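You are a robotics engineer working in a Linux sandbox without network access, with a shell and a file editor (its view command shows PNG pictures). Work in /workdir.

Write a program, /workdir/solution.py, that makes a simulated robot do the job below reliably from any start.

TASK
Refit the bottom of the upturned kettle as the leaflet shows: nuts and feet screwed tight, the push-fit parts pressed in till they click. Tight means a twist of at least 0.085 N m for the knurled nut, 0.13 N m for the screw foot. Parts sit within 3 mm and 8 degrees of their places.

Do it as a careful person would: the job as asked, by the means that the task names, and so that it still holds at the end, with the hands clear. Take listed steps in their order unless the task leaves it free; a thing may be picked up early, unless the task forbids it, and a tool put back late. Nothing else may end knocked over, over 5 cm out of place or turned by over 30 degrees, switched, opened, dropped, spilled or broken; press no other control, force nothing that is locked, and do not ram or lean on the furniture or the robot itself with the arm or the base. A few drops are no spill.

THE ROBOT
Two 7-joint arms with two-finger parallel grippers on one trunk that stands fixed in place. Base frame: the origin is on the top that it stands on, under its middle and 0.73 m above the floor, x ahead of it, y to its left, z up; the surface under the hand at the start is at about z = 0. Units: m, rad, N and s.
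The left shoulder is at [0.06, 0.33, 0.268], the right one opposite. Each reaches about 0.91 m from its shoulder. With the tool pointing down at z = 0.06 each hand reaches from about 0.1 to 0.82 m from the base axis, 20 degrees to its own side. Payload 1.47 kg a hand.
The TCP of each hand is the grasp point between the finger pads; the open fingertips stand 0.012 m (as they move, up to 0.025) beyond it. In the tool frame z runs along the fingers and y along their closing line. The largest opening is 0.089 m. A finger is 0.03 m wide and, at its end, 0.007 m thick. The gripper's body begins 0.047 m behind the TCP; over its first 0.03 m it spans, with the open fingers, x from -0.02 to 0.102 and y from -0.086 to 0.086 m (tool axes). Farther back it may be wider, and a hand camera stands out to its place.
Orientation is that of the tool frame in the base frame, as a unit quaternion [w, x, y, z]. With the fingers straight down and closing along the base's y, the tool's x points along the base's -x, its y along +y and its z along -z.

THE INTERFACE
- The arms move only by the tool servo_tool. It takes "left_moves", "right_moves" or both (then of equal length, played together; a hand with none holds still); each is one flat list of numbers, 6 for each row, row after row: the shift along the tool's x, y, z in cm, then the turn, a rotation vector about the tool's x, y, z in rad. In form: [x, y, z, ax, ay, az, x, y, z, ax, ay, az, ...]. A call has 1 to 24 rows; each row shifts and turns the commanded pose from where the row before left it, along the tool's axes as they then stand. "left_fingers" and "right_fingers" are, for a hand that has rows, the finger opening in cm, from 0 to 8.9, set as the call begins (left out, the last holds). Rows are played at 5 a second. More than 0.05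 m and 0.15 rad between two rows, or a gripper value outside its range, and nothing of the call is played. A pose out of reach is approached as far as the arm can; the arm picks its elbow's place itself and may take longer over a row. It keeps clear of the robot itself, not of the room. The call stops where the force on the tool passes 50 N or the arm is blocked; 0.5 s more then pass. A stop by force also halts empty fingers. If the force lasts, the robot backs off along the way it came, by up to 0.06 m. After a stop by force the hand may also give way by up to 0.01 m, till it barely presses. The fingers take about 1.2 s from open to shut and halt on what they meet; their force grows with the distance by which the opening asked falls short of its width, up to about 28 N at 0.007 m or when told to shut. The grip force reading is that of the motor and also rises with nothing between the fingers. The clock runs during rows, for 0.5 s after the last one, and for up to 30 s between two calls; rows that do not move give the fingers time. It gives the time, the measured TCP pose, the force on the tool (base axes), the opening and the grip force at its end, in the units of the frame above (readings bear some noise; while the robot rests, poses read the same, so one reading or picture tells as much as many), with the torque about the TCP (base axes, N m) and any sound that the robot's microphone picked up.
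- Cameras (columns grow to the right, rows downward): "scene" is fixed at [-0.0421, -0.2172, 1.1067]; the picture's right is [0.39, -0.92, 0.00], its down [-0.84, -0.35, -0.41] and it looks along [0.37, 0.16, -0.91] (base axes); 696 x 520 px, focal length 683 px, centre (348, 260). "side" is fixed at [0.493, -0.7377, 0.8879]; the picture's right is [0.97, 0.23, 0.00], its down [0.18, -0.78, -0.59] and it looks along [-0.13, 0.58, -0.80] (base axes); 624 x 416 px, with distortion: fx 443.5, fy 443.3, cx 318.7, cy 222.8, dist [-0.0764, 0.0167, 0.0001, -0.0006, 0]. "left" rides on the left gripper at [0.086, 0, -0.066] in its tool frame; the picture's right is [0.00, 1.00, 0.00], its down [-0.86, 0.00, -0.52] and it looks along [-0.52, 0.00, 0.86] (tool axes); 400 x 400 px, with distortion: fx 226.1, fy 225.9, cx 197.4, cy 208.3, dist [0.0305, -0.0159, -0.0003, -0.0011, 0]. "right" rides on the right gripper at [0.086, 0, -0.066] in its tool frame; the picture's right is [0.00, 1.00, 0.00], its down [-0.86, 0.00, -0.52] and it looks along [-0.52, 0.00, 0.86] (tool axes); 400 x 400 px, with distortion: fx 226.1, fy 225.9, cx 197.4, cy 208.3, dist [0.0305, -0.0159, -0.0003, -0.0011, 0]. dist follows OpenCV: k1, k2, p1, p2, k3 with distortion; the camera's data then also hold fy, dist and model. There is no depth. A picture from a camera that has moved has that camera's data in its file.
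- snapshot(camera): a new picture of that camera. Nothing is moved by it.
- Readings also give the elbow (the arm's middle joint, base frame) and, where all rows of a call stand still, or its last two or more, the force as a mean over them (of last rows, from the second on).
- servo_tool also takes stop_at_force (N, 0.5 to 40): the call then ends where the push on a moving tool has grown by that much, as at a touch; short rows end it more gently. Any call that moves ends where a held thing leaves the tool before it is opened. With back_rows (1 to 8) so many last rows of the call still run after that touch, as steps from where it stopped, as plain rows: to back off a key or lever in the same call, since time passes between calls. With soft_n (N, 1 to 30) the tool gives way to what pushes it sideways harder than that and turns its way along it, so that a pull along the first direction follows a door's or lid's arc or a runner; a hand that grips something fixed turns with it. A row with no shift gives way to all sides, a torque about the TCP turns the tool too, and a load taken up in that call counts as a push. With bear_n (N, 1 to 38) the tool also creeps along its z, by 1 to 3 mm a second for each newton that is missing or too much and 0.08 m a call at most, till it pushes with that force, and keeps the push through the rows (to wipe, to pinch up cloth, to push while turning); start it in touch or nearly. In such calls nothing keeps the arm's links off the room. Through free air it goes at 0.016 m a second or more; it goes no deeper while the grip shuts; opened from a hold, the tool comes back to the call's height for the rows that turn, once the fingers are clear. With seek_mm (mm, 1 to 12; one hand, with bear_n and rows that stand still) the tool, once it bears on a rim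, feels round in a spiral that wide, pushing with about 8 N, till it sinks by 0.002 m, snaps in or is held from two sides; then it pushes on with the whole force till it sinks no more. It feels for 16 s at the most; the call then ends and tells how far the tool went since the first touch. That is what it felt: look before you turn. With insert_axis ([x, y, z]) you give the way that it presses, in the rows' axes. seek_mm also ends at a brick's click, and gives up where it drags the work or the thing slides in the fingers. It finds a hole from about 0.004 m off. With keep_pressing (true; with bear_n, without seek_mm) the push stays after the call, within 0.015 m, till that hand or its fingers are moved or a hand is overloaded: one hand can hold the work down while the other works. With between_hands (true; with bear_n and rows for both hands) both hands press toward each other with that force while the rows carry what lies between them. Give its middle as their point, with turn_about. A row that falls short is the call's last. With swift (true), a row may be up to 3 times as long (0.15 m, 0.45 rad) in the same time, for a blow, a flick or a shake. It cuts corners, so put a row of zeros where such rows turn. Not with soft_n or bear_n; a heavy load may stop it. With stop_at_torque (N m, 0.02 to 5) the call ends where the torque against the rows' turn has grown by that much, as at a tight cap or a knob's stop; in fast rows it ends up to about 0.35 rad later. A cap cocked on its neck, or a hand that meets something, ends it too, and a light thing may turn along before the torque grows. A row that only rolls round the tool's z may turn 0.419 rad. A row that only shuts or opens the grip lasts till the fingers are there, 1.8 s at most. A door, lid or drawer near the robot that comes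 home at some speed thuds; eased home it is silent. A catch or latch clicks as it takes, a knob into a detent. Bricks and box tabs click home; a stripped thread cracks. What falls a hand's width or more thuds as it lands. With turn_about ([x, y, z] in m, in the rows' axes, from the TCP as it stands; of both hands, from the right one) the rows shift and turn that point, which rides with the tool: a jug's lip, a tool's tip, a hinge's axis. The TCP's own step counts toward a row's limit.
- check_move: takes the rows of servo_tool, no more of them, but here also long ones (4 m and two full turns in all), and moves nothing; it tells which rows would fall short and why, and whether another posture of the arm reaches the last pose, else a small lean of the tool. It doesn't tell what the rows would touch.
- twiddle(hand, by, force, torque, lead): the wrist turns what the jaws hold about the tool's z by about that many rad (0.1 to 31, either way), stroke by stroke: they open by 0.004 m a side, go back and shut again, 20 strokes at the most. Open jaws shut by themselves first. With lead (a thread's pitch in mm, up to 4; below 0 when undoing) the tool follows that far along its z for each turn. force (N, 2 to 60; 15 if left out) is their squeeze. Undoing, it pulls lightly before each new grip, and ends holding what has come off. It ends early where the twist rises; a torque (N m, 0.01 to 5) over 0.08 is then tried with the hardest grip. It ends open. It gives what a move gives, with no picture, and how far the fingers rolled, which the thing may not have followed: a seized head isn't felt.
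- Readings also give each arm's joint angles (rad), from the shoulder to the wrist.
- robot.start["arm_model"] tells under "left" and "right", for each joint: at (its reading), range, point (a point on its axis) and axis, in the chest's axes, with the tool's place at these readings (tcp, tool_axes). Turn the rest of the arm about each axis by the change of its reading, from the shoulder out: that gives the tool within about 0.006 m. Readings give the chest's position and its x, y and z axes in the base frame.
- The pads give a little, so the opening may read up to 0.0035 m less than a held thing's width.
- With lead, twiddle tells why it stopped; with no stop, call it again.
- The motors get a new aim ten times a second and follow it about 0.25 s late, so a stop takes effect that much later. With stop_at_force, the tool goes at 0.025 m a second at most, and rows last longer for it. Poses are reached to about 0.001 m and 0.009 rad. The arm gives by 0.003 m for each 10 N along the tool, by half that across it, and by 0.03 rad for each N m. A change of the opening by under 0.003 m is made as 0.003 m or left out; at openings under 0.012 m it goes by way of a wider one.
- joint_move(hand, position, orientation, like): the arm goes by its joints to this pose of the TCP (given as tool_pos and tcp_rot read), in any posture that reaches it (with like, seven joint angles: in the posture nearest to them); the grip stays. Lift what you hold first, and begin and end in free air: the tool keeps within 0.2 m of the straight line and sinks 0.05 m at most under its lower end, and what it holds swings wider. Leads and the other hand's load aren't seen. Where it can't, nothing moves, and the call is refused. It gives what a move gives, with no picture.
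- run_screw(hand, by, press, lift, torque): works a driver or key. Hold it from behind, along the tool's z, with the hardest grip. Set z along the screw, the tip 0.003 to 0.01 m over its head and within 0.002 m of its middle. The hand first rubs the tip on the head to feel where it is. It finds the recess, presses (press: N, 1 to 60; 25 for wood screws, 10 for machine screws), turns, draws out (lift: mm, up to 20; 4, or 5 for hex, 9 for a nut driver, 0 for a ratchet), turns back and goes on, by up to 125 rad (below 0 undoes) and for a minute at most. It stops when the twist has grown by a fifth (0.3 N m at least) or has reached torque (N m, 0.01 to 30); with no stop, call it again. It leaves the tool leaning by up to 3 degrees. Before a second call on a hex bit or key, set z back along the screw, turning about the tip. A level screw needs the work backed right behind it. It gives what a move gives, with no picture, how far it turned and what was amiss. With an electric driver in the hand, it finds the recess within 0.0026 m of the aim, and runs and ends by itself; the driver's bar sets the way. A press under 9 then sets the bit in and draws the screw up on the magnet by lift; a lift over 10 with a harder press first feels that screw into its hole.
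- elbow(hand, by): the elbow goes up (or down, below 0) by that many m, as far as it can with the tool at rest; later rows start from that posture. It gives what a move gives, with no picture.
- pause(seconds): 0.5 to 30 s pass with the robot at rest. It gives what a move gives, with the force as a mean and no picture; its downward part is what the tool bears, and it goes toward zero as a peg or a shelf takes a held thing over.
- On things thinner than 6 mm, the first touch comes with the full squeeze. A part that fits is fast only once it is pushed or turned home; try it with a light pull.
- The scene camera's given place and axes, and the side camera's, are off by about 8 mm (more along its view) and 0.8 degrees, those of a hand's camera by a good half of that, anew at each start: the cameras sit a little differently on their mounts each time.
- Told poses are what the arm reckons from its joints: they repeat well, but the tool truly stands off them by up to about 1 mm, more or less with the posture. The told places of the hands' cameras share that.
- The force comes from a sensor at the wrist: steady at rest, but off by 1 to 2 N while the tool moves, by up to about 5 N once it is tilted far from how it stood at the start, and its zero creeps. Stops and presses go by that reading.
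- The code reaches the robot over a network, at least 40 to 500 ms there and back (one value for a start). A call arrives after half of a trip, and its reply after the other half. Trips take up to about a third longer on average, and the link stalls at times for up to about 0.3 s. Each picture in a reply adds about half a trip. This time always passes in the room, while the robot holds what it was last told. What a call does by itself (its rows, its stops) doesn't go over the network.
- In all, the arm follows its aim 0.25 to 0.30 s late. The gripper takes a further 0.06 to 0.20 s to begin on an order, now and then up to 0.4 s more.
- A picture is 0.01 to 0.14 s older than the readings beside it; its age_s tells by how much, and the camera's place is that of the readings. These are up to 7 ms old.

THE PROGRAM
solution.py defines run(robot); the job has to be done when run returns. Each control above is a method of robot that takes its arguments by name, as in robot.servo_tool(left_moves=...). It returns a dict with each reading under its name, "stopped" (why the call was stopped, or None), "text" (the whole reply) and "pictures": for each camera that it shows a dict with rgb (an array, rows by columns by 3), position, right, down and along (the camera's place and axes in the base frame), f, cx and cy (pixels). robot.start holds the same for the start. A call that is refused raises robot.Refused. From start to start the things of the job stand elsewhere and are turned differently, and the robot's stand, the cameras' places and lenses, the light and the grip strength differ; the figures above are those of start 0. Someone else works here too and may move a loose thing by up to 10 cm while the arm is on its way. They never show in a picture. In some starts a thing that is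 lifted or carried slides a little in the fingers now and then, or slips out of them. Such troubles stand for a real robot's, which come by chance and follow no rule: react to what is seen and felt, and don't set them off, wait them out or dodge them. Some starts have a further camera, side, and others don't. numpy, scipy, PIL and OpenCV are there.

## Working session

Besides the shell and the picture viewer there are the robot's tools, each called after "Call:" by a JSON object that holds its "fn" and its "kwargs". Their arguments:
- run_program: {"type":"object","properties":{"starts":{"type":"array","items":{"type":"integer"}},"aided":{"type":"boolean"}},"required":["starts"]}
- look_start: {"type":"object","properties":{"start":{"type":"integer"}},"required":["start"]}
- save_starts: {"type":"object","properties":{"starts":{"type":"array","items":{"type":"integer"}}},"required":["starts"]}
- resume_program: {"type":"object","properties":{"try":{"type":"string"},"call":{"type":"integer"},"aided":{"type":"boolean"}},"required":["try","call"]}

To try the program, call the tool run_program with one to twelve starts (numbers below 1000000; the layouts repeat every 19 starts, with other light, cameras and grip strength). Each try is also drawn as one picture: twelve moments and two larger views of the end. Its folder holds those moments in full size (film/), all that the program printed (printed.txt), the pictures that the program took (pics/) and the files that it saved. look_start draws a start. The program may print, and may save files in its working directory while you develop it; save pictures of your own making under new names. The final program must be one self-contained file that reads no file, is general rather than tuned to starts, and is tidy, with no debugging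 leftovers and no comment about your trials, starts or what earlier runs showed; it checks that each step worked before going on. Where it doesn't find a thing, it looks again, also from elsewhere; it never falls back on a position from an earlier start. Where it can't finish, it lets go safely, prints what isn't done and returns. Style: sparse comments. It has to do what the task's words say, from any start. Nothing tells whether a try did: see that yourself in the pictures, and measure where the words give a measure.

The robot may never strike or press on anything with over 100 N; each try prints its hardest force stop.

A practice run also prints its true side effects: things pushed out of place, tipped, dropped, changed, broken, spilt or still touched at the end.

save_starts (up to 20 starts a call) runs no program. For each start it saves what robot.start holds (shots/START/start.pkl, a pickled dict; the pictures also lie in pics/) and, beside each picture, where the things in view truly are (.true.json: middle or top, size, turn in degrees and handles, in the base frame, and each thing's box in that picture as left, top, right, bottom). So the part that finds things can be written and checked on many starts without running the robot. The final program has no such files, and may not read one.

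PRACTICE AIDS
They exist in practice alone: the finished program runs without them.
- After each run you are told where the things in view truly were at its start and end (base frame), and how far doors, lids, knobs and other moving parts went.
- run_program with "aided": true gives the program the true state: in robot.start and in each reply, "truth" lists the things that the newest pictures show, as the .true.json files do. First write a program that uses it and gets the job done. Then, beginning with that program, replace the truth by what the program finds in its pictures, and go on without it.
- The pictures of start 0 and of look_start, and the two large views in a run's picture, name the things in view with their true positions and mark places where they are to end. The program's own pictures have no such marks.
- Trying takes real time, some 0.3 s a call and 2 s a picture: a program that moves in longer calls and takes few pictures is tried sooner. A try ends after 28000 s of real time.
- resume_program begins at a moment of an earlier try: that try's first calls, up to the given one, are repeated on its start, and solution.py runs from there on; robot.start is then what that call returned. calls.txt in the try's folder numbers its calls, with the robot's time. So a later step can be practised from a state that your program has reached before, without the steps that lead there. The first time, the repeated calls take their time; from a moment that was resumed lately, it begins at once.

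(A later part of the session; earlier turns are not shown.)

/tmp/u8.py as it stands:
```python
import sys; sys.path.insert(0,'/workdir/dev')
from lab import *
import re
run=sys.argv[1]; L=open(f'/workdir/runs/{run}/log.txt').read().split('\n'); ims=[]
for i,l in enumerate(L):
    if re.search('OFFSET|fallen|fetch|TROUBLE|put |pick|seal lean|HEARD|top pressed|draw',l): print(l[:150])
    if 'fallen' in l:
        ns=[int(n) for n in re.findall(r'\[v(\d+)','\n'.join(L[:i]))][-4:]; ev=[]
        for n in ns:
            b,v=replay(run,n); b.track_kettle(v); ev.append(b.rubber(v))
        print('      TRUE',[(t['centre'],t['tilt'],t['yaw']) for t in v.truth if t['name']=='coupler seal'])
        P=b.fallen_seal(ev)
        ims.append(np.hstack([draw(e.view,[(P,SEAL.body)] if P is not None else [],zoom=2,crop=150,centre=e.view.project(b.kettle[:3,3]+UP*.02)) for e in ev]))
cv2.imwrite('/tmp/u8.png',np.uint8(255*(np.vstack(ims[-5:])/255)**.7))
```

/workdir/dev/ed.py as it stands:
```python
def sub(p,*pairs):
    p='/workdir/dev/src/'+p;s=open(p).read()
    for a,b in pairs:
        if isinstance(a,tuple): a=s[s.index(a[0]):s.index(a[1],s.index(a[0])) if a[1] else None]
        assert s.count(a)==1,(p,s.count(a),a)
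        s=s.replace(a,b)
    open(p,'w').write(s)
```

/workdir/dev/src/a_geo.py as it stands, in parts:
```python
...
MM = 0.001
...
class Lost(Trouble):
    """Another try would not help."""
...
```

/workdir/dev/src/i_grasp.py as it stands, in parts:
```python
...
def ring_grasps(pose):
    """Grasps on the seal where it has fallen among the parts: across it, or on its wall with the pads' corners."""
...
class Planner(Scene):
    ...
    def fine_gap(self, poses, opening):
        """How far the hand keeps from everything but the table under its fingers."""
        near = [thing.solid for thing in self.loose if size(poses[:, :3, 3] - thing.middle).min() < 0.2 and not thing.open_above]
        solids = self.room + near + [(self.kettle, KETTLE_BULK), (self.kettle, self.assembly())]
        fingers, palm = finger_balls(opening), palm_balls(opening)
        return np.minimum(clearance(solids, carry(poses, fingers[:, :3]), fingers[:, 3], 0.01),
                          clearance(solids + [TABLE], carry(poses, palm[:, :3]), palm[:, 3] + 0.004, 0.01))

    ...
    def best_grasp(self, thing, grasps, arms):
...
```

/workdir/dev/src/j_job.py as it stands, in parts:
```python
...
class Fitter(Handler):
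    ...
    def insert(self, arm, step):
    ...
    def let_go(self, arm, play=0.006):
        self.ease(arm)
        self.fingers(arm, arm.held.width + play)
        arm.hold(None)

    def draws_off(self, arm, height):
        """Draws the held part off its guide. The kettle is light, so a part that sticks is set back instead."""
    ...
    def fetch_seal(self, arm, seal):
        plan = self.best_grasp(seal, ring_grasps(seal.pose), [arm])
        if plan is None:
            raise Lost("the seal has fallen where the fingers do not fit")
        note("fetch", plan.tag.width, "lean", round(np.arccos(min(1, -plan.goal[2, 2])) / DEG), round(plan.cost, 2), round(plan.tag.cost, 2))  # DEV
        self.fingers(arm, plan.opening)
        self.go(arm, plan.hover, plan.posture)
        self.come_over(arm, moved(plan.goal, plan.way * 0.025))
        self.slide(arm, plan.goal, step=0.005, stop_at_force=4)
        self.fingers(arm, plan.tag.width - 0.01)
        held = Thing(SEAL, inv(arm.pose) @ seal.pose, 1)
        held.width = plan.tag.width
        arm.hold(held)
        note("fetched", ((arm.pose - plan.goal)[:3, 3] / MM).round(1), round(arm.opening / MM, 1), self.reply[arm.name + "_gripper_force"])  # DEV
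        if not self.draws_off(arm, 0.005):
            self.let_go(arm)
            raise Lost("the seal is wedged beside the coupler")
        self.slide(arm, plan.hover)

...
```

```bash
cd /workdir && wc -l dev/src/*.py && grep -n "def " dev/src/j_job.py dev/src/h_*.py dev/src/g_*.py | head -150
```

```text
   131 dev/src/a_geo.py
   123 dev/src/b_arm.py
   210 dev/src/c_move.py
   121 dev/src/d_parts.py
   253 dev/src/e_see.py
   185 dev/src/f_find.py
   269 dev/src/g_spot.py
   350 dev/src/h_scene.py
   248 dev/src/i_grasp.py
   671 dev/src/j_job.py
  2561 total
dev/src/j_job.py:6:    def gripping(self, arm):
dev/src/j_job.py:15:    def check_hold(self, arm):
dev/src/j_job.py:21:    def take(self, step):
dev/src/j_job.py:62:    def measured_from(self, plan):
dev/src/j_job.py:65:    def measure_kettle(self, plan):
dev/src/j_job.py:71:    def close_on(self, plan, thing):
dev/src/j_job.py:99:    def hand_over(self, giver, step):
dev/src/j_job.py:132:    def put(self, arm, step, lay):
dev/src/j_job.py:157:    def __init__(self, robot):
dev/src/j_job.py:163:    def height(self, arm, goal):
dev/src/j_job.py:166:    def inward(self, arm):
dev/src/j_job.py:170:    def press(self, arm, most, done=lambda: False, stride=9):
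dev/src/j_job.py:182:    def ease(self, arm):
dev/src/j_job.py:189:    def come_over(self, arm, pose):
dev/src/j_job.py:195:    def touch_down(self, arm, goal, force=4):
dev/src/j_job.py:198:    def check_slide(self, arm, step, views):
dev/src/j_job.py:215:    def seat_plan(self, arm, step, held):
dev/src/j_job.py:221:    def insert(self, arm, step):
dev/src/j_job.py:244:    def enter(self, arm, step, goal):
dev/src/j_job.py:272:    def wiggle(self, arm, down, turn=0.1):
dev/src/j_job.py:275:    def twist_down(self, arm, goal, height, forces, turn=0.1):
dev/src/j_job.py:285:    def let_go(self, arm, play=0.006):
dev/src/j_job.py:290:    def draws_off(self, arm, height):
dev/src/j_job.py:302:    def take_back(self, arm, step, fault):
dev/src/j_job.py:308:    def regrip(self, arm, step, held, height):
dev/src/j_job.py:323:    def lay(self, arm, step, goal):
dev/src/j_job.py:337:    def work_on(self, arm, step, goal):
dev/src/j_job.py:359:    def click(self, arm, step, goal):
dev/src/j_job.py:373:    def reach_top(self, arm, step, opening, yaws=ROUND, rise=0.0):
dev/src/j_job.py:388:    def push_top(self, arm, goal, height, most, done=lambda: False):
dev/src/j_job.py:399:    def slip_over(self, arm, step, goal):
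dev/src/j_job.py:408:    def perch(self, view, step):
dev/src/j_job.py:422:    def level_seal(self, arm, step, perch):
dev/src/j_job.py:439:    def rubber(self, view):
dev/src/j_job.py:448:    def check_seal(self, view, step):
dev/src/j_job.py:470:    def fallen_seal(self, evidences):
dev/src/j_job.py:484:    def fetch_seal(self, arm, seal):
dev/src/j_job.py:503:    def over_seal(self, arm, step, opening):
dev/src/j_job.py:507:    def push_seal(self, arm, step):
dev/src/j_job.py:537:    def free_arc(self, arm, axis, opening):
dev/src/j_job.py:549:    def screw(self, arm, step, goal):
dev/src/j_job.py:561:        def turn_to(end, most, fingers=None, lead=0.0, **options):
dev/src/j_job.py:602:    def recover(self):
dev/src/j_job.py:618:    def fit(self, step):
dev/src/j_job.py:642:    def complete(self):
dev/src/j_job.py:646:    def work(self):
dev/src/j_job.py:654:def run(robot):
dev/src/h_scene.py:10:def eye_pose(target, distance, yaw, tilt):
dev/src/h_scene.py:16:def family(thing):
dev/src/h_scene.py:20:def confusable(one, other):
dev/src/h_scene.py:31:    def __init__(self, robot):
dev/src/h_scene.py:46:    def solids(self):
dev/src/h_scene.py:49:    def known(self, kind):
dev/src/h_scene.py:52:    def assembly(self):
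dev/src/h_scene.py:60:    def arm_solids(self):
dev/src/h_scene.py:67:    def view(self, arm, picture):
dev/src/h_scene.py:75:    def look(self, arm):
dev/src/h_scene.py:81:    def go(self, arm, goal, posture=None):
dev/src/h_scene.py:85:    def map_room(self, views, margin):
dev/src/h_scene.py:96:    def get_bearings(self):
dev/src/h_scene.py:121:    def calibrate(self, arm):
dev/src/h_scene.py:148:    def table_mask(self, view):
dev/src/h_scene.py:158:    def well_seen(self, view, points):
dev/src/h_scene.py:162:    def in_reach(self, points):
dev/src/h_scene.py:167:    def scan(self, view):
dev/src/h_scene.py:183:        def gone(thing):
dev/src/h_scene.py:211:    def scan_cover(self, view, clear):
dev/src/h_scene.py:215:        def share_shown(pose):
dev/src/h_scene.py:234:    def survey(self, enough, distance=0.3, near=None):
dev/src/h_scene.py:268:    def look_round(self, thing):
dev/src/h_scene.py:291:    def dismiss(self, thing):
dev/src/h_scene.py:295:    def check_alike(self, kind):
dev/src/h_scene.py:303:    def find(self, kind, near=None):
dev/src/h_scene.py:314:    def examine(self, arm, thing):
dev/src/h_scene.py:339:    def track_kettle(self, view, span=0.004):
dev/src/g_spot.py:14:    def __init__(self, kind, pose, trust):
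dev/src/g_spot.py:22:    def middle(self):
dev/src/g_spot.py:26:    def solid(self):
dev/src/g_spot.py:30:    def weight(self):
dev/src/g_spot.py:34:    def upright(self):
dev/src/g_spot.py:38:    def open_above(self):
dev/src/g_spot.py:41:    def filling(self):
dev/src/g_spot.py:48:def tints(view, clear):
dev/src/g_spot.py:65:    def __init__(self, view, clear):
dev/src/g_spot.py:84:    def stamps(self, kind, poses):
dev/src/g_spot.py:104:    def rate(self, kind, corner, stamp, reach=0):
dev/src/g_spot.py:113:    def candidates(self, kind, pixel, area):
dev/src/g_spot.py:134:    def quality(self, kind, corner, stamp, lenient):
dev/src/g_spot.py:145:    def things(self, sought=None):
dev/src/g_spot.py:167:    def forget(self, corner, stamp, kind):
dev/src/g_spot.py:175:def shrunk(corners):
dev/src/g_spot.py:181:def patch(image, corner, wide):
dev/src/g_spot.py:186:def centred(kind):
dev/src/g_spot.py:191:def edge_score(views, body, pose, others=()):
dev/src/g_spot.py:195:def sharpen(views, kind, pose, span=0.003):
dev/src/g_spot.py:204:def sharpen_propped(views, kind, pose):
dev/src/g_spot.py:218:def pointings(views, rival):
dev/src/g_spot.py:229:def hole_score(view, kind, pose):
dev/src/g_spot.py:239:def lie_alike(kind, one, other):
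dev/src/g_spot.py:245:def steep(eye, thing):
dev/src/g_spot.py:249:def decide(thing, upset):
```

```bash
cd /workdir && sed -n 1,20p dev/src/j_job.py && sed -n 283,308p dev/src/j_job.py && sed -n 396,437p dev/src/j_job.py && sed -n 636,671p dev/src/j_job.py && grep -n "def finger_balls" -A14 dev/src/*.py
```

```text
# ---------------------------------------------------------------- handling

class Handler(Planner):
    def gripping(self, arm):
        """Where the opening and the grip's force disagree, both are read again."""
        width, force = (0.013, 2.5) if arm.held.kind is SEAL and arm.held.width > 0.02 else (max(arm.held.width - 0.004, MM), 8)
        for _ in range(6):
            if arm.opening <= width or self.reply[arm.name + "_gripper_force"] > force:
                return arm.opening > width
            self.call("pause", seconds=0.5)
        return False

    def check_hold(self, arm):
        if not self.gripping(arm):
            name, self.last_place = arm.held.kind.name, arm.pose[:3, 3]
            arm.hold(None)
            raise Trouble("the %s slipped out" % name)

                self.wiggle(arm, 0.0007, turn)

    def let_go(self, arm, play=0.006):
        self.ease(arm)
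        self.fingers(arm, arm.held.width + play)
        arm.hold(None)

    def draws_off(self, arm, height):
        """Draws the held part off its guide. The kettle is light, so a part that sticks is set back instead."""
        self.ease(arm)
        low = arm.pose
        for rise in np.arange(0.004, height + 0.01, 0.005):
            self.slide(arm, moved(low, UP * rise), step=0.002, rest=3)
            note("draw", round(rise / MM), (arm.force - self.zero).round(1))  # DEV
            if (arm.force - self.zero)[2] < -2:
                self.slide(arm, low, step=0.002)
                return False
        return True

    def take_back(self, arm, step, fault):
        if self.draws_off(arm, step.meets):
            raise Trouble("the %s %s" % (step.kind.name, fault))
        self.let_go(arm)
        raise Lost("the %s %s, and sticks" % (step.kind.name, fault))

    def regrip(self, arm, step, held, height):
        self.ease(arm)
        return left

    def slip_over(self, arm, step, goal):
        """The seal is oval in the grip and rounds out on the coupler's top."""
        for opening in 0.024, 0.028, 0.032, 0.038:
            self.fingers(arm, opening)
        arm.hold(None)
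        self.push_seal(arm, step)
        self.slide(arm, moved(arm.pose, UP * 0.05))
        self.check_seal(self.look(arm), step)

    def perch(self, view, step):
        """The pose of the seal's middle as it perches on the coupler."""
        body, free, seat = centred(SEAL), np.eye(6), self.kettle @ step.seat
        coupler = [(seat, COUPLER)]
        level = [(sunk, 0, 0) for sunk in (0, 0.004, 0.008, 0.012)]
        leaning = [(0.011 * tilt, yaw, tilt) for yaw in ROUND[::2] for tilt in (0.22, 0.45)]
        guesses = [seat @ at(z=step.meets + SEAL.middle[2] - sunk, yaw=yaw) @ spin(y=tilt) for sunk, yaw, tilt in level + leaning]
        steps = grid(free, (0.004, 0.001), (0.004, 0.001), (0.002, 0.001))
        poses = sorted([search([view], body, guess, steps, coupler) for guess in guesses], key=lambda T: -edge_score([view], body, T, coupler))
        fits = [refine([view], body, pose, free[[0, 1, 3, 4]], coupler, reaches=(2, 1.5, 1.5, 1.2)) for pose in poses[:10]]
        pose, agree, _ = max(fits, key=lambda fit: fit[1] + edge_score([view], body, fit[0], coupler))
        note("seal lean", round(np.arccos(pose[2, 2]) / DEG), round(agree, 2))  # DEV
        return pose if agree > 0.55 else guesses[0]

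    def level_seal(self, arm, step, perch):
        """A push would wedge a seal that leans far. The coupler keeps it round, so it is gripped and turned level."""
        axis = perch[:3, 2]
        yaws = np.arctan2(axis[1], axis[0]) - heading(self.kettle) + np.array([75, 90, 105, -75, -90, -105]) * DEG
        level = self.reach_top(arm, step, 0.039, yaws, step.meets - SEAL.extent[2])
        middle = carry(self.kettle @ step.seat, UP * (step.meets + SEAL.middle[2] - 0.002))
        grip = frame(perch[:3, 3], np.cross(UP, axis) / size(axis[:2]) * np.arccos(axis[2])) @ at(*-middle) @ level
        self.come_over(arm, moved(level, UP * 0.03))
        self.come_over(arm, moved(grip, axis * 0.016))
        self.slide(arm, grip, step=0.003, stop_at_force=5)
        self.fingers(arm, 0.022)
        note("gripped", round(arm.opening / MM, 1), (arm.force - self.zero).round(1), arm.torque)  # DEV
        self.slide(arm, level @ inv(grip) @ arm.pose, turn=0.05, rest=1)
        note("levelled", ((arm.pose - level)[:3, 3] / MM).round(2), round(arm.opening / MM, 1), (arm.force - self.zero).round(1), arm.torque)  # DEV
        self.wiggle(arm, 0.0005, 0.2)
        self.fingers(arm, 0.038)
                    return
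                reason = trouble
                self.upset |= {step.kind} & STUBBY
                self.tried += [self.plan] * (self.plan is not None)
        raise reason

    def complete(self):
        wanted = [step.kind for step in STEPS] + [HOLDER]
        return all(sum(thing.trust > 0.22 for thing in self.known(kind)) >= wanted.count(kind) for kind in wanted)

    def work(self):
        for view in self.get_bearings():
            self.scan(view)
        self.survey(self.complete)
        for step in STEPS:
            self.fit(step)


def run(robot):
    fitter = Fitter(robot)
    watch(fitter)  # DEV
    faults = Trouble, robot.Refused, ArithmeticError, LookupError, ValueError
    try:
        fitter.work()
    except faults as trouble:
        print("Stopped:", trouble)
    try:
        fitter.recover()
        for arm in fitter.arms:
            fitter.park(arm)
    except faults as trouble:
        print("While clearing the hands:", trouble)
    left = [step.kind.name for step in STEPS if step not in fitter.fitted]
    print("Tightened to (N m):", ", ".join(fitter.twists) or "nothing")
    print("Not done: " + ", ".join(left) if left else "All parts are fitted.")
    report(fitter)  # DEV
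dev/src/b_arm.py:25:def finger_balls(opening, fine=True):
dev/src/b_arm.py-26-    tip, gap = fingertip(opening) / MM, opening / 2 / MM
dev/src/b_arm.py-27-    if fine:
dev/src/b_arm.py-28-        rows = [(x, gap + y, tip - z, 1) for x in np.linspace(-14.5, 14.5, 7)
dev/src/b_arm.py-29-                for y, z in ((1, 1), (6, 1), (1, 6), (6, 6), (1, 12), (13, 12), (1, 19), (13, 19), (13, 27), (13, 36))]
dev/src/b_arm.py-30-    else:
dev/src/b_arm.py-31-        rows = [(x, gap + y, tip - z, r) for x in (-9, 9) for y, z, r in ((4, 6, 9), (7, 20, 11), (7, 36, 11))]
dev/src/b_arm.py-32-    return np.array([(x, s * y, z, r) for s in (-1, 1) for x, y, z, r in rows]) * MM
dev/src/b_arm.py-33-
dev/src/b_arm.py-34-
dev/src/b_arm.py-35-def palm_balls(opening):
dev/src/b_arm.py-36-    gap = opening / 2 / MM
dev/src/b_arm.py-37-    rows = [(0, s * y, z, r) for s in (-1, 1) for y, z, r in ((gap + 12, -28, 19), (gap * 0.7 + 33, -46, 22), (gap * 0.8 + 30, -66, 22))]
dev/src/b_arm.py-38-    rows += [(x, y, z, 17) for x in (-17, 17) for y in (-34, 0, 34) for z in (-63, -95, -130)]
dev/src/b_arm.py-39-    rows += [(93, 0, -80, 20), (70, 0, -99, 12), (48, 0, -114, 12), (0, 0, -150, 45)]
```

```bash
cd /workdir && python3 - <<'E'
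import sys; sys.path.insert(0,'dev')
from ed import sub
sub('j_job.py',
("""        plan = self.best_grasp(seal, ring_grasps(seal.pose), [arm])
""","""        grasps = [grasp for grasp in ring_grasps(seal.pose) if self.fine_gap((seal.pose @ grasp.pose)[None], grasp.width - 0.003)[0] > MM]
        plan = self.best_grasp(seal, grasps, [arm])
"""),
("""        if not self.draws_off(arm, 0.005):
            self.let_go(arm)
            raise Lost("the seal is wedged""","""        if arm.opening > held.width + 0.002 or not self.draws_off(arm, 0.005):
            self.let_go(arm, plan.opening - held.width)
            raise Lost("the seal is wedged"""))
E
python3 dev/res.py 066_start164 84 "$(sed 's/LIST/[(9, 0), (0, 4), (0, -5), (-10, 0), (5, 5), (-5, -5), (0, 12)]/' /tmp/drop.txt)"
```

```text
[' 1277.8  857 [v084 right real 1359 cpu 95]\n']
```

Call:
{"fn": "resume_program", "kwargs": {"try": "066_start164", "call": 857, "aided": true}}

```text
start 164: the program ran to its end; ended at 1353 s after 53 calls; force stops 0; side effects: none; picture: runs/073_start164/film.png
truly, at the start (base frame, m): thermal cut-out middle [0.315, -0.139, 0.007], turned -117.0 degrees; kettle control middle [0.508, 0.161, 0.015], turned 108.0 degrees; ceramic spacer middle [0.334, -0.197, 0.007], turned -112.0 degrees; ceramic spacer middle [0.655, -0.045, 0.007], turned -161.0 degrees; steam pipe middle [0.527, 0.226, 0.013], turned 148.0 degrees; coupler seal middle [0.506, -0.307, 0.006], turned -95.0 degrees; bottom cover middle [0.632, -0.155, 0.022], turned -92.0 degrees; knurled nut middle [0.474, 0.041, 0.006], turned -73.0 degrees; knurled nut middle [0.211, -0.055, 0.006], turned -60.0 degrees; red link middle [0.172, -0.184, 0.006], turned -133.0 degrees; blue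 link middle [0.273, 0.054, 0.006], turned -58.0 degrees; pilot light middle [0.384, 0.053, 0.006], turned -69.0 degrees; switch arm middle [0.435, 0.275, 0.005], turned -57.0 degrees; switch paddle middle [0.296, -0.233, 0.006], turned 171.0 degrees; screw foot middle [0.252, -0.316, 0.007], turned 10.0 degrees; screw foot middle [0.285, -0.03, 0.007], turned -112.0 degrees
truly, at the end (base frame, m): thermal cut-out middle [0.456, -0.072, 0.161], turned -116.0 degrees; kettle control middle [0.455, -0.072, 0.182], turned 90.0 degrees; steam pipe middle [0.434, -0.102, 0.167], turned 117.0 degrees; coupler seal middle [0.455, -0.107, 0.164], turned -14.0 degrees; bottom cover middle [0.632, -0.155, 0.022], turned -92.0 degrees; knurled nut middle [0.42, -0.071, 0.177], turned -177.0 degrees; knurled nut middle [0.49, -0.071, 0.177], turned -56.0 degrees; red link middle [0.44, -0.041, 0.166], turned -89.0 degrees; blue link middle [0.47, -0.041, 0.166], turned -90.0 degrees; pilot light middle [0.477, -0.102, 0.166], turned -7.0 degrees; switch arm middle [0.435, 0.275, 0.005], turned -57.0 degrees; switch paddle middle [0.296, -0.233, 0.006], turned 171.0 degrees; screw foot middle [0.252, -0.316, 0.007], turned 10.0 degrees; screw foot middle [0.285, -0.03, 0.007], turned -112.0 degrees; screw foot middle [0.221, -0.208, 0.007], turned 147.0 degrees; vent cap middle [0.488, -0.258, 0.007], turned 56.0 degrees
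Stopped: the seal is wedged beside the coupler
Tightened to (N m): nothing
Not done: coupler seal, switch arm, bottom cover, screw foot, screw foot, screw foot, switch paddle, vent cap
sim 1353 real 66 cpu 11 seeks 0
```

```bash
cd /workdir && python3 /tmp/u8.py 073_start164 | tail -60; cat runs/073_start164/calls.txt | tail -22 | cut -c1-220; ls runs/073_start164 runs/073_start164/film; cat dev/src/d_parts.py
```

```text
 1296.3   16 OFFSET (9, 0)
 1326.5   39 fallen (array([ 454.7, -105.8,  164.9]), array([0.04, 0.25, 0.97]))
      TRUE [([0.455, -0.106, 0.163], 164, -15.0)]
 1326.5   39 fetch 0.005 lean 43 10.32 4.99
 1341.7   45 fetched [ 0.3 -0.1 -0.2] 4.0 25.5
 1343.7   46 draw 4 [-0.2  1.4 -6.3]
889 1316.2 s servo_tool
890 1318.2 s joint_move
891 1319.4 s pause
892 1319.6 s snapshot
893 1321.4 s servo_tool
894 1325.3 s joint_move
895 1326.5 s pause
896 1326.7 s snapshot
897 1333.4 s servo_tool
898 1335.7 s joint_move
899 1337.0 s servo_tool
900 1338.2 s pause
901 1340.2 s servo_tool
902 1341.7 s servo_tool
903 1343.7 s servo_tool
904 1344.8 s servo_tool
905 1346.0 s servo_tool
906 1346.9 s servo_tool
907 1348.1 s servo_tool
908 1349.2 s servo_tool
909 1350.4 s servo_tool
910 1353.1 s joint_move
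runs/073_start164:
calls.txt
calls_dev.txt
film
film.png
log.txt
model.pkl
pics
printed.txt
solution.py
v001.pkl
v002.pkl
v003.pkl
v004.pkl
v005.pkl
v006.pkl
v007.pkl
v008.pkl

runs/073_start164/film:
00_1278s.png
01_1278s.png
02_1278s.png
03_1346s.png
04_1346s.png
05_1346s.png
06_1346s.png
07_1346s.png
08_1346s.png
09_1353s.png
10_1353s.png
11_1353s.png


# ---------------------------------------------------------------- the things of the job

def ring_of_posts(d, z0, z1, cut=0):
    return [disc(d, z0, z1, 61 * np.cos(a), 61 * np.sin(a), cut) for a in np.radians([60, 180, 300])]


KETTLE_TOP = 0.1547
LEAFLET_LEAN = spin(y=29 * DEG)
LEAFLET = shape(slab(0.6, 430, 0, 305))

# The kettle's frame lies in the middle of its plate, x towards the handle.
KETTLE = shape(
    disc(143.5, -12, -1.7), disc(132, -1.7, 0),
    slab(15.4, 11.6, 0, 5, -30, 15, 3), slab(11, 7, 0, 5.1, -30, 15, 1, cut=1),
    slab(15.4, 11.6, 0, 5, -30, -15, 3), slab(11, 7, 0, 5.1, -30, -15, 1, cut=1),
    slab(21.2, 15.6, 0, 6, 56, 0, 3), slab(17.5, 11.2, 0, 6.1, 56, 0, 1, cut=1),
    disc(13.5, 0, 6, 31, 21), disc(9.2, 0, 6.1, 31, 21, cut=1), disc(21.8, 0, 2.8), disc(18.5, 0, 2.9, cut=1),
    disc(5.2, 0, 12.7, 31, -21), disc(4, 0, 23.5, 0, 35), disc(4, 0, 23.5, 0, -35),
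    *ring_of_posts(10, 0, 31.5), *ring_of_posts(4.8, 31.5, 43.2))
KETTLE_BULK = shape(disc(144, -155, -12), slab(48, 24, -140, 0, x=88),
                    slab(204, 168, -155, -143, x=17), slab(45, 70, -155, -75, x=95))
KETTLE_HULL = np.vstack([KETTLE_BULK, shape(disc(147, -12, 45), slab(36, 24, 0, 30, x=84))])
UPRIGHT, FLIPPED, ON_FACE, ON_BACK, ON_END = np.eye(4), spin(x=np.pi), spin(x=np.pi / 2), spin(x=-np.pi / 2), spin(y=np.pi / 2)
ROUND = np.arange(24) * 15 * DEG


class Kind:
    """A sort of part.

    rests: the ways it can lie, each with the turn (degrees) that repeats its look; trim: prisms of another paint;
    pinches: prisms to hold it by, each with the axes that the fingers may close along (r: any radius).
    """

    def __init__(self, name, paint, prisms, rests, pinches, trim=None):
        self.name, self.paint, self.body = name, paint, shape(*prisms)
        self.paints = [(trim or {}).get(i, paint) for i in range(len(prisms))]
        self.pinches = [(shape(prism), axes) for prism, axes in pinches]
        low, high = bounds(self.body)
        self.middle, self.extent = (low + high) / 2, high - low
        if max(self.extent) < 0.027:
            self.pinches.append((shape(slab(8, 6, 0, high[2] / MM)), "z"))
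        self.rests = [(self.resting(turn), period * DEG) for turn, period in rests]
        self.period = self.rests[0][1]

    def resting(self, turn):
        body, down = self.body[self.body[:, 7] == 0], -turn[2, :3]
        lowest = (body[:, :2] @ down[:2] + (body[:, 2:4] - body[:, 4:5]) @ np.abs(down[:2]) + body[:, 4] * size(down[:2])
                  + (body[:, 5:7] * down[2]).max(1)).max()
        return at(z=lowest - down @ self.middle) @ turn @ at(*-self.middle)


def tube(name, paint, outer, inner, height):
    return Kind(name, paint, [disc(outer, 0, height), disc(inner, -1, height + 1, cut=1)],
                [(UPRIGHT, 0), (ON_FACE, 180)], [(disc(outer, 0, height), "r")])


def link(paint):
    return Kind(paint + " link", paint, [slab(10, 6, 0, 8, r=1), slab(14, 12, 8, 23, r=1)],
                [(UPRIGHT, 180), (ON_FACE, 360), (ON_END, 360), (FLIPPED, 180)], [(slab(14, 12, 8, 23), "xy")], {0: "brass"})


ANY_WAY = [(UPRIGHT, 0), (ON_FACE, 360), (FLIPPED, 0)]
SPACER = tube("ceramic spacer", "white", 12, 4.6, 14)
PIPE = tube("steam pipe", "green", 12, 7, 26)
NUT = tube("knurled nut", "brass", 14, 4.7, 10.6)
SEAL = tube("coupler seal", "rubber", 31, 22, 10.7)
BLUE_LINK, RED_LINK = link("blue"), link("red")
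CUT_OUT = Kind("thermal cut-out", "brown", [disc(17, 0, 3), disc(17.6, 3, 13)], ANY_WAY, [(disc(17.6, 3, 13), "r")], {0: "brass"})
PILOT = Kind("pilot light", "amber", [disc(8, 0, 8), disc(12, 8, 22.5)], ANY_WAY[:2], [(disc(12, 8, 22), "r")], {0: "brass"})
CONTROL = Kind("kettle control", "dark", [slab(28, 86, 0, 3.7, r=7.3), disc(21.8, 3.7, 29), disc(16.4, 29, 29.1),
                                          disc(4.6, -1, 4, 0, 35, cut=1), disc(4.6, -1, 4, 0, -35, cut=1)],
               [(UPRIGHT, 180), (ON_END, 360), (FLIPPED, 180)], [(disc(21.8, 8, 29), "r")], {2: "brass"})
COUPLER = shape(disc(20, 0, 25.3))
SWITCH_ARM = Kind("switch arm", "white", [slab(51, 10, 10, 19, -10.5), slab(21, 10, 0, 19, 25.5), slab(16, 9, 0, 10, -8), slab(6, 6, 19, 25, 26)],
                  [(UPRIGHT, 360), (ON_FACE, 360), (ON_BACK, 360), (FLIPPED, 360)], [(slab(16, 10, 0, 19, -8), "yz"), (slab(72, 10, 10, 19), "x")])
COVER = Kind("bottom cover", None, [disc(146.6, 0, 35), slab(40, 20, 35, 35.1, -12, 38), disc(35.6, 35, 44), disc(24, 20, 45, cut=1),
                                    disc(10, 30, 36, 33, -28, cut=1), *ring_of_posts(5.6, 30, 36, cut=1)],
             [(UPRIGHT, 360), (FLIPPED, 360)], [(disc(35.6, 35, 44), "r")])
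COVER_MARKS = COVER.body[[1, 4, 5, 6, 7]]
HOLLOW_COVER = np.vstack([COVER.body[[0, 2, 3]], shape(disc(141, -1, 31.5, cut=1))])
FOOT = Kind("screw foot", "beige", [disc(18.6, 0, 12), disc(16.8, 12, 14.6), disc(5.4, -1, 9, cut=1)], ANY_WAY, [(disc(18.6, 0, 12), "r")])
PADDLE = Kind("switch paddle", "red", [disc(20, 0, 8), slab(19.6, 19.6, 8, 11.7, r=1.5), slab(7, 7, -1, 7, cut=1)],
              [(UPRIGHT, 90), (ON_FACE, 360), (FLIPPED, 90)], [(slab(20, 20, 0, 11.7), "xy")])
VENT = Kind("vent cap", "white", [disc(9, 0, 5), disc(16, 5, 13.5)], ANY_WAY, [(disc(16, 5, 13.5), "r")])
HOLDER = Kind("holder", "wood", [slab(160, 40, 0, 9.5, r=1), *[slab(17, 14, 9.5, 16, x, 0, 3) for x in (-55, 0, 55)]], [(UPRIGHT, 180)], [])
LINK_KINDS = (BLUE_LINK, RED_LINK)
SNUG = (PIPE, PILOT, VENT)
STUBBY = {SPACER, CUT_OUT, NUT, FOOT, PADDLE, VENT}
TUBES = (SPACER, PIPE, NUT, SEAL)
KINDS = [SPACER, CUT_OUT, BLUE_LINK, RED_LINK, PIPE, PILOT, CONTROL, NUT, SEAL, SWITCH_ARM, FOOT, PADDLE, VENT, HOLDER]


class Step:
    """Where a part goes on the kettle, and how (all in mm).

    tip: where the fingertips hold it, over its underside; meets: how far over its seat it meets what guides it;
    sinks: how far over its seat it stops by itself; finish: what has to be done from there.
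    """

    def __init__(self, kind, seat, tip, meets, sinks, finish, pitch=0, twist=0):
        self.kind, self.seat, self.finish = kind, at(*np.multiply(seat, MM)), finish
        self.tip, self.meets, self.sinks, self.pitch, self.twist = tip * MM, meets * MM, sinks * MM, pitch * MM, twist


STEPS = [
    *[Step(SPACER, (0, y, 0), 7.5, 23.5, 0, "lay") for y in (35, -35)],
    Step(CUT_OUT, (0, 0, 0), 5, 2.8, 0, "lay"),
    Step(BLUE_LINK, (-30, 15, 0), 11, 5, 1.3, "click"),
    Step(RED_LINK, (-30, -15, 0), 11, 5, 1.3, "click"),
    Step(PIPE, (31, -21, 0), 15, 12.7, 0, "work_on"),
    Step(PILOT, (31, 21, 0), 12, 6, 1.3, "click"),
    Step(CONTROL, (0, 0, 14), 16, 9.5, 0, "lay"),
    *[Step(NUT, (0, y, 17.7), 3, 6, 4, "screw", pitch=0.7, twist=0.14) for y in (35, -35)],
    Step(SEAL, (0, 0, 17.7), 4, 25.3, 25.3, "slip_over"),
    Step(SWITCH_ARM, (64, 0, 0), 9, 6, 1.3, "click"),
    Step(COVER, (0, 0, 0), 37, 14, 0, "lay"),
    *[Step(FOOT, (x, y, 35), 3, 8.2, 4.6, "screw", pitch=0.8, twist=0.21) for x, y in ((-61, 0), (30.5, 52.8), (30.5, -52.8))],
    Step(PADDLE, (90, 0, 18.3), 3, 6.7, 1.3, "click"),
    Step(VENT, (33, -28, 31.1), 7, 3.9, 1.3, "click")]
```

```bash
cd /workdir && python3 dev/res.py 066_start164 84 "$(sed 's/LIST/[(0, 4), (0, -5), (-10, 0), (5, 5), (-5, -5)]/' /tmp/drop.txt)"
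```

```text
[' 1277.8  857 [v084 right real 1359 cpu 95]\n']
```

Call:
{"fn": "resume_program", "kwargs": {"try": "066_start164", "call": 857, "aided": true}}

```text
start 164: the program ran to its end; ended at 1457 s after 143 calls; force stops 0; side effects: none; picture: runs/074_start164/film.png
truly, at the start (base frame, m): thermal cut-out middle [0.315, -0.139, 0.007], turned -117.0 degrees; kettle control middle [0.508, 0.161, 0.015], turned 108.0 degrees; ceramic spacer middle [0.334, -0.197, 0.007], turned -112.0 degrees; ceramic spacer middle [0.655, -0.045, 0.007], turned -161.0 degrees; steam pipe middle [0.527, 0.226, 0.013], turned 148.0 degrees; coupler seal middle [0.506, -0.307, 0.006], turned -95.0 degrees; bottom cover middle [0.632, -0.155, 0.022], turned -92.0 degrees; knurled nut middle [0.474, 0.041, 0.006], turned -73.0 degrees; knurled nut middle [0.211, -0.055, 0.006], turned -60.0 degrees; red link middle [0.172, -0.184, 0.006], turned -133.0 degrees; blue link middle [0.273, 0.054, 0.006], turned -58.0 degrees; pilot light middle [0.384, 0.053, 0.006], turned -69.0 degrees; switch arm middle [0.435, 0.275, 0.005], turned -57.0 degrees; switch paddle middle [0.296, -0.233, 0.006], turned 171.0 degrees; screw foot middle [0.252, -0.316, 0.007], turned 10.0 degrees; screw foot middle [0.285, -0.03, 0.007], turned -112.0 degrees
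truly, at the end (base frame, m): thermal cut-out middle [0.455, -0.069, 0.161], turned -117.0 degrees; kettle control middle [0.455, -0.069, 0.182], turned 90.0 degrees; steam pipe middle [0.434, -0.099, 0.167], turned 118.0 degrees; coupler seal middle [0.455, -0.068, 0.177], turned 5.0 degrees; bottom cover middle [0.632, -0.155, 0.022], turned -92.0 degrees; knurled nut middle [0.42, -0.068, 0.177], turned -177.0 degrees; knurled nut middle [0.49, -0.068, 0.177], turned -56.0 degrees; red link middle [0.44, -0.038, 0.166], turned -90.0 degrees; blue link middle [0.47, -0.038, 0.166], turned -90.0 degrees; pilot light middle [0.476, -0.099, 0.166], turned -8.0 degrees; switch arm middle [0.435, 0.275, 0.005], turned -57.0 degrees; switch paddle middle [0.296, -0.233, 0.006], turned 171.0 degrees; screw foot middle [0.252, -0.316, 0.007], turned 10.0 degrees; screw foot middle [0.285, -0.03, 0.007], turned -112.0 degrees; screw foot middle [0.221, -0.208, 0.007], turned 147.0 degrees; vent cap middle [0.488, -0.258, 0.007], turned 56.0 degrees
Tightened to (N m): nothing
Not done: coupler seal, switch arm, bottom cover, screw foot, screw foot, screw foot, switch paddle, vent cap
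sim 1457 real 228 cpu 12 seeks 0
```

```bash
cd /workdir && cat runs/074_start164/log.txt | cut -c1-170 | grep -v "press\|^ *[0-9.]* *[0-9]* \[v" | tail -50; python3 dev/res.py 066_start164 84 "$(sed 's/LIST/[(0, -8), (-10, 0), (5, 5), (-5, -5)]/' /tmp/drop.txt)"
```

```text
 1291.2   12 over [ 0.04  0.31 29.6 ]
 1292.7   13 down [ 0.24  0.21 24.5 ] limit 25.3
 1292.7   13 OFFSET (0, 4)
 1304.2   24 kettle [456.34 -69.93] -91.75 0.62
 1304.2   24 seal lean 15 0.79
 1315.4   31 top [-0.34 -0.17 25.84]
 1316.3   32 work 4 [-0.34 -0.17 25.74] [-0.2 -0.1  2.1]
 1317.9   33 work 5 [-0.24 -0.47 25.64] [-0.9 -1.5  4.3]
 1319.5   34 work 6 [-0.14 -0.27 25.54] [-0.7 -0.2  5.4]
 1321.0   35 work 7 [-0.34 -0.27 24.94] [-1.5 -1.9  6.4]
 1322.6   36 work 8 [ 0.16  0.13 24.74] [-0.2 -1.   7.3]
 1324.1   37 work 10 [-0.34  0.03 24.64] [-0.3 -0.9  8.7]
 1327.6   40 flat 25.0
 1332.8   45 kettle [456.59 -69.47] -91.77 0.64
 1332.8   45 seal lean 12 0.82
 1341.6   50 top [ 0.21  0.17 25.39]
 1342.5   51 work 4 [1.000e-02 2.700e-01 2.539e+01] [-0.4 -0.4  2.4]
 1344.1   52 work 5 [ 0.21 -0.53 25.29] [-0.6 -2.1  4.6]
 1345.6   53 work 6 [ 0.71 -0.53 25.29] [-0.7 -1.4  5.4]
 1347.2   54 work 7 [ 0.61 -0.73 25.09] [-1.4 -2.3  7.1]
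 1348.7   55 work 8 [ 0.61  0.27 24.39] [-0.9 -1.3  7.1]
 1351.2   57 work 10 [1.000e-02 7.000e-02 2.409e+01] [-1.2 -0.1  8.5]
 1353.7   59 work 13 [ 0.31  0.77 22.99] [-3.3 -0.8 12.3]
 1358.1   63 flat 23.1
 1363.3   68 kettle [456.66 -69.06] -91.72 0.58
 1363.3   68 seal lean 14 0.82
 1371.5   73 top [ 0.44 -0.24 25.14]
 1373.4   75 work 4 [ 0.34 -0.54 24.94] [-0.7  0.4  4. ]
 1374.9   76 work 5 [ 0.14 -0.84 24.84] [-2.1 -1.1  6.3]
 1376.5   77 work 6 [ 0.34 -0.44 24.74] [-0.8 -0.3  6.4]
 1378.0   78 work 7 [ 0.64 -0.64 24.54] [0.6 0.5 6.4]
 1379.6   79 work 8 [ 1.34 -0.04 24.64] [0.3 1.1 7.7]
 1381.1   80 work 10 [ 1.24  0.26 24.54] [-0.4  1.   9.3]
 1384.6   83 work 13 [ 0.74  1.56 23.74] [-2.4  1.8 12.8]
 1386.2   84 work 16 [ 0.94  1.86 23.54] [-2.8  0.5 14.4]
 1389.7   87 flat 24.1
 1394.7   92 kettle [456.22 -69.5 ] -91.06 0.6
 1394.7   92 seal lean 13 0.8
 1405.8   99 top [-0.32 -0.3  24.03]
 1406.7  100 work 4 [-0.32 -0.3  23.93] [-0.3 -0.2  2.4]
 1408.4  101 work 5 [-0.72 -0.1  23.83] [-0.8 -0.8  4.7]
 1410.1  102 work 6 [-0.22  0.   23.73] [-1.1 -1.1  5. ]
 1411.7  103 work 7 [-0.32  0.2  23.63] [-1.   0.4  6.3]
 1413.2  104 work 8 [-0.22  0.   23.03] [-1.4 -0.1  7.2]
 1415.7  106 work 10 [ 0.38 -0.1  22.33] [-0.1 -0.4  8.8]
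 1419.2  109 work 13 [-2.000e-02 -2.000e-01  2.003e+01] [-1.6 -1.4 12.3]
 1423.8  113 work 16 [-0.52 -0.4  15.43] [-1.3 -0.3 14.4]
 1426.7  116 flat 15.6
 1436.2  124 top [-0.12  0.5  15.33]
 1449.2  137 STOPPED stopped in row 1 (right hand): the held thing left the tool; the commanded pose is now the measured one [0.295, 0.033, 0.29, 2.066, -0.01, 1.038, 0.6
[' 1277.8  857 [v084 right real 1359 cpu 95]\n']
```

Call:
{"fn": "resume_program", "kwargs": {"try": "066_start164", "call": 857, "aided": true}}

```text
start 164: the program ran to its end; ended at 1676 s after 260 calls; force stops 0; side effects: none; picture: runs/075_start164/film.png
truly, at the start (base frame, m): thermal cut-out middle [0.315, -0.139, 0.007], turned -117.0 degrees; kettle control middle [0.508, 0.161, 0.015], turned 108.0 degrees; ceramic spacer middle [0.334, -0.197, 0.007], turned -112.0 degrees; ceramic spacer middle [0.655, -0.045, 0.007], turned -161.0 degrees; steam pipe middle [0.527, 0.226, 0.013], turned 148.0 degrees; coupler seal middle [0.506, -0.307, 0.006], turned -95.0 degrees; bottom cover middle [0.632, -0.155, 0.022], turned -92.0 degrees; knurled nut middle [0.474, 0.041, 0.006], turned -73.0 degrees; knurled nut middle [0.211, -0.055, 0.006], turned -60.0 degrees; red link middle [0.172, -0.184, 0.006], turned -133.0 degrees; blue link middle [0.273, 0.054, 0.006], turned -58.0 degrees; pilot light middle [0.384, 0.053, 0.006], turned -69.0 degrees; switch arm middle [0.435, 0.275, 0.005], turned -57.0 degrees; switch paddle middle [0.296, -0.233, 0.006], turned 171.0 degrees; screw foot middle [0.252, -0.316, 0.007], turned 10.0 degrees; screw foot middle [0.285, -0.03, 0.007], turned -112.0 degrees
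truly, at the end (base frame, m): thermal cut-out middle [0.456, -0.07, 0.161], turned -118.0 degrees; kettle control middle [0.456, -0.07, 0.182], turned 88.0 degrees; steam pipe middle [0.435, -0.1, 0.167], turned 117.0 degrees; coupler seal middle [0.481, -0.1, 0.167], turned -96.0 degrees; bottom cover middle [0.632, -0.155, 0.022], turned -92.0 degrees; knurled nut middle [0.421, -0.069, 0.177], turned -178.0 degrees; knurled nut middle [0.491, -0.07, 0.177], turned -57.0 degrees; red link middle [0.442, -0.039, 0.166], turned -91.0 degrees; blue link middle [0.472, -0.04, 0.166], turned -91.0 degrees; pilot light middle [0.477, -0.101, 0.166], turned -9.0 degrees; switch arm middle [0.435, 0.275, 0.005], turned -57.0 degrees; switch paddle middle [0.296, -0.233, 0.006], turned 171.0 degrees; screw foot middle [0.252, -0.316, 0.007], turned 10.0 degrees; screw foot middle [0.285, -0.03, 0.007], turned -112.0 degrees; screw foot middle [0.221, -0.208, 0.007], turned 147.0 degrees; vent cap middle [0.488, -0.258, 0.007], turned 56.0 degrees
Setback: the seal fell off the coupler
Stopped: the seal has fallen where the fingers do not fit
Tightened to (N m): nothing
Not done: coupler seal, switch arm, bottom cover, screw foot, screw foot, screw foot, switch paddle, vent cap
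sim 1676 real 370 cpu 67 seeks 0
```

```bash
cd /workdir && tail -8 runs/074_start164/log.txt | cut -c1-150; python3 /tmp/u8.py 075_start164 | tail -40; cat runs/075_start164/log.txt | cut -c1-150 | grep -v "press\| work \|^ *[0-9.]* *[0-9]* \[v" | tail -60
```

```text
 1415.7  106 work 10 [ 0.38 -0.1  22.33] [-0.1 -0.4  8.8]
 1419.2  109 work 13 [-2.000e-02 -2.000e-01  2.003e+01] [-1.6 -1.4 12.3]
 1423.8  113 work 16 [-0.52 -0.4  15.43] [-1.3 -0.3 14.4]
 1426.7  116 flat 15.6
 1436.2  124 top [-0.12  0.5  15.33]
 1445.7  134 top pressed -0.77 [-4.5 -1.6 25.6] 28.4
 1449.2  137 STOPPED stopped in row 1 (right hand): the held thing left the tool; the commanded pose is now the measured one [0.295, 0.033, 0.29, 2.06
 1453.1  141 [v009 right real 226 cpu 12]
 1296.3   16 OFFSET (0, -8)
 1326.7   39 fallen (array([439.1, -71.6, 187.4]), array([0.99, 0.14, 0.05]))
      TRUE [([0.439, -0.072, 0.187], 90, 97.0)]
 1326.7   39 fetch 0.031 lean 0 -1.42 -3.0
 1339.8   45 fetched [ 0.6 -0.6 -0.3] 22.4 3.7
 1341.7   46 draw 4 [ 0.1 -1.4 -0.6]
 1343.7   47 draw 9 [ 0.1  0.  -0.1]
 1345.6   48 draw 14 [-0.4 -0.3  0. ]
 1346.8   49 TROUBLE the seal fell off the coupler
 1356.6   53 put [220.  100.   15.5] drop 0.0 lean 3 1.41
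 1381.3   70 pick width 20.8 of 31.0 off [-0.07 -0.13 -0.83]
 1395.9   77 put [260.  120.   15.5] drop -0.0 lean 0 1.37
 1426.9   97 pick width 20.8 of 31.0 off [ 0.42 -0.12 -0.38]
 1437.5  104 put [240.  100.    5.4] drop 0.0 lean 60 2.19
 1464.4  121 pick width 20.1 of 31.0 off [-0.15  0.55 -1.23]
 1483.6  137 OFFSET (-10, 0)
 1513.8  160 fallen (array([456.1, -50.9, 186.8]), array([-0.02, -0.97,  0.22]))
      TRUE [([0.456, -0.05, 0.186], 103, -5.0)]
 1513.8  160 fetch 0.031 lean 0 -1.52 -2.3
 1532.1  169 fetched [-0.1 -0.3  0.7] 22.1 3.4
 1534.1  170 draw 4 [ 0.  -0.1  0.1]
 1536.0  171 draw 9 [-0.1  0.2  0. ]
 1538.0  172 draw 14 [-0.1  0.  -0.1]
 1539.1  173 TROUBLE the seal fell off the coupler
 1550.1  177 put [ 520.  -360.    15.5] drop -0.0 lean 13 1.57
 1583.2  199 pick width 21.5 of 31.0 off [-0.14  0.13  0.17]
 1593.9  206 put [ 480.  -380.     5.4] drop 0.0 lean 60 2.09
 1615.8  220 pick width 21.1 of 31.0 off [ 0.14  0.19 -0.43]
 1639.7  236 OFFSET (5, 5)
 1668.7  259 fallen (array([ 479.6, -100.7,  169.7]), array([-0.36,  0.27,  0.89]))
      TRUE [([0.481, -0.1, 0.167], 176, -96.0)]
 1395.9   77 scan []
 1395.9   77 put [260.  120.   15.5] drop -0.0 lean 0 1.37
 1406.0   84 plan coupler seal left cost 2.59 1.93 lean 30 [0. 0. 1.] [260.  120.   15.5] [0. 1. 0.]
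 1415.8   91 scan [('coupler seal', [259.0, 119.0, 16.0], 0.4)]
 1415.8   91 decide 1 False [(1.3, 'coupler seal', [0.0, 1.0, 0.0]), (1.19, 'coupler seal', [0.0, 1.0, 0.0]), (1.18, 'coupler seal', [0.0, 1.0, 0.0])]
 1415.8   91 plan coupler seal left cost 2.37 1.93 lean 30 [0. 0. 1.] [258.7 118.3  15.5] [0. 1. 0.]
 1426.9   97 STOPPED stopped in row 1 (left hand): the held thing left the tool; the commanded pose is now the measured one [1.023, 0.215, -0.003, 2.4
 1426.9   97 pick width 20.8 of 31.0 off [ 0.42 -0.12 -0.38]
 1437.5  104 scan []
 1437.5  104 put [240.  100.    5.4] drop 0.0 lean 60 2.19
 1446.9  110 plan coupler seal right cost 2.35 1.69 lean 0 final [240.  100.    5.4] [0. 0. 1.]
 1454.3  115 scan [('coupler seal', [241.0, 100.0, 5.0], 0.68)]
 1454.3  115 decide 1 False [(1.4, 'coupler seal', [0.0, 0.0, 1.0]), (1.28, 'coupler seal', [0.0, 0.0, 1.0])]
 1454.3  115 plan coupler seal right cost 2.09 1.69 lean 0 final [240.9 100.3   5.4] [0. 0. 1.]
 1464.4  121 pick width 20.1 of 31.0 off [-0.15  0.55 -1.23]
 1471.6  128 kettle [456.41 -69.56] -91.73 0.67
 1474.6  131 kettle [456.48 -69.75] -91.85 0.66
 1474.6  131 slid -1.25 [0.25 1.35]
 1482.1  136 over [ 0.17  0.21 29.7 ]
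 1483.6  137 down [-0.13  0.91 23.7 ] limit 25.3
 1483.6  137 OFFSET (-10, 0)
 1495.4  148 kettle [456.38 -69.43] -91.7 0.63
 1501.6  152 kettle [456.25 -69.66] -91.71 0.63
 1506.8  156 kettle [456.6  -70.36] -91.65 0.73
 1513.8  160 kettle [456.57 -69.99] -92.05 0.62
 1513.8  160 fallen (array([456.1, -50.9, 186.8]), array([-0.02, -0.97,  0.22]))
 1513.8  160 fetch 0.031 lean 0 -1.52 -2.3
 1532.1  169 fetched [-0.1 -0.3  0.7] 22.1 3.4
 1534.1  170 draw 4 [ 0.  -0.1  0.1]
 1536.0  171 draw 9 [-0.1  0.2  0. ]
 1538.0  172 draw 14 [-0.1  0.  -0.1]
 1539.1  173 TROUBLE the seal fell off the coupler
 1550.1  177 scan [('vent cap', [489.0, -258.0, 7.0], 0.74)]
 1550.1  177 put [ 520.  -360.    15.5] drop -0.0 lean 13 1.57
 1561.1  184 STEP coupler seal
 1565.4  188 scan [('vent cap', [488.0, -258.0, 7.0], 0.73), ('coupler seal', [519.0, -359.0, 16.0], 0.54)]
 1565.4  188 decide 1 False [(1.27, 'coupler seal', [0.0, 1.0, 0.0]), (1.27, 'coupler seal', [0.0, 1.0, 0.0])]
 1565.4  188 plan coupler seal right cost 3.71 1.93 lean 30 [0. 0. 1.] [ 519.1 -359.4   15.5] [0. 1. 0.]
 1573.0  193 scan [('vent cap', [488.0, -258.0, 7.0], 0.31), ('coupler seal', [519.0, -359.0, 16.0], 0.47)]
 1573.0  193 decide 2 False [(1.4, 'coupler seal', [0.0, 1.0, 0.0]), (1.28, 'coupler seal', [0.0, 1.0, 0.0]), (1.28, 'coupler seal', [0.0, 1.0, 0.0])]
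 1573.0  193 plan coupler seal right cost 3.69 1.93 lean 30 [0. 0. 1.] [ 518.7 -358.6   15.5] [0. 1. 0.]
 1583.2  199 pick width 21.5 of 31.0 off [-0.14  0.13  0.17]
 1593.9  206 scan [('vent cap', [487.0, -258.0, 7.0], 0.57)]
 1593.9  206 put [ 480.  -380.     5.4] drop 0.0 lean 60 2.09
 1604.4  213 plan coupler seal right cost 2.29 1.69 lean 0 final [ 480.  -380.     5.4] [0. 0. 1.]
 1609.2  217 scan [('vent cap', [488.0, -258.0, 7.0], 0.83), ('coupler seal', [480.0, -380.0, 5.0], 0.62)]
 1609.2  217 decide 1 False [(1.43, 'coupler seal', [0.0, 0.0, 1.0]), (1.32, 'coupler seal', [0.0, 0.0, 1.0]), (0.58, 'coupler seal', [0.0, 1.0, 0.0])
 1609.2  217 plan coupler seal right cost 2.1 1.69 lean 0 final [ 480.3 -379.8    5.4] [0. 0. 1.]
 1615.8  220 pick width 21.1 of 31.0 off [ 0.14  0.19 -0.43]
 1627.1  227 kettle [455.72 -70.15] -91.67 0.69
 1630.1  230 kettle [455.8  -69.98] -91.71 0.67
 1630.1  230 slid 0.5 [-0.5  -0.25]
 1638.3  235 over [-0.41 -0.29 29.8 ]
 1639.7  236 down [8.90e-01 1.00e-02 2.47e+01] limit 25.3
 1639.7  236 OFFSET (5, 5)
 1651.7  247 kettle [455.98 -70.16] -91.71 0.68
 1658.3  251 kettle [456.44 -69.93] -91.99 0.65
 1663.5  255 kettle [456.75 -69.79] -91.71 0.65
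 1668.7  259 kettle [456.15 -69.59] -91.73 0.65
 1668.7  259 fallen (array([ 479.6, -100.7,  169.7]), array([-0.36,  0.27,  0.89]))
```

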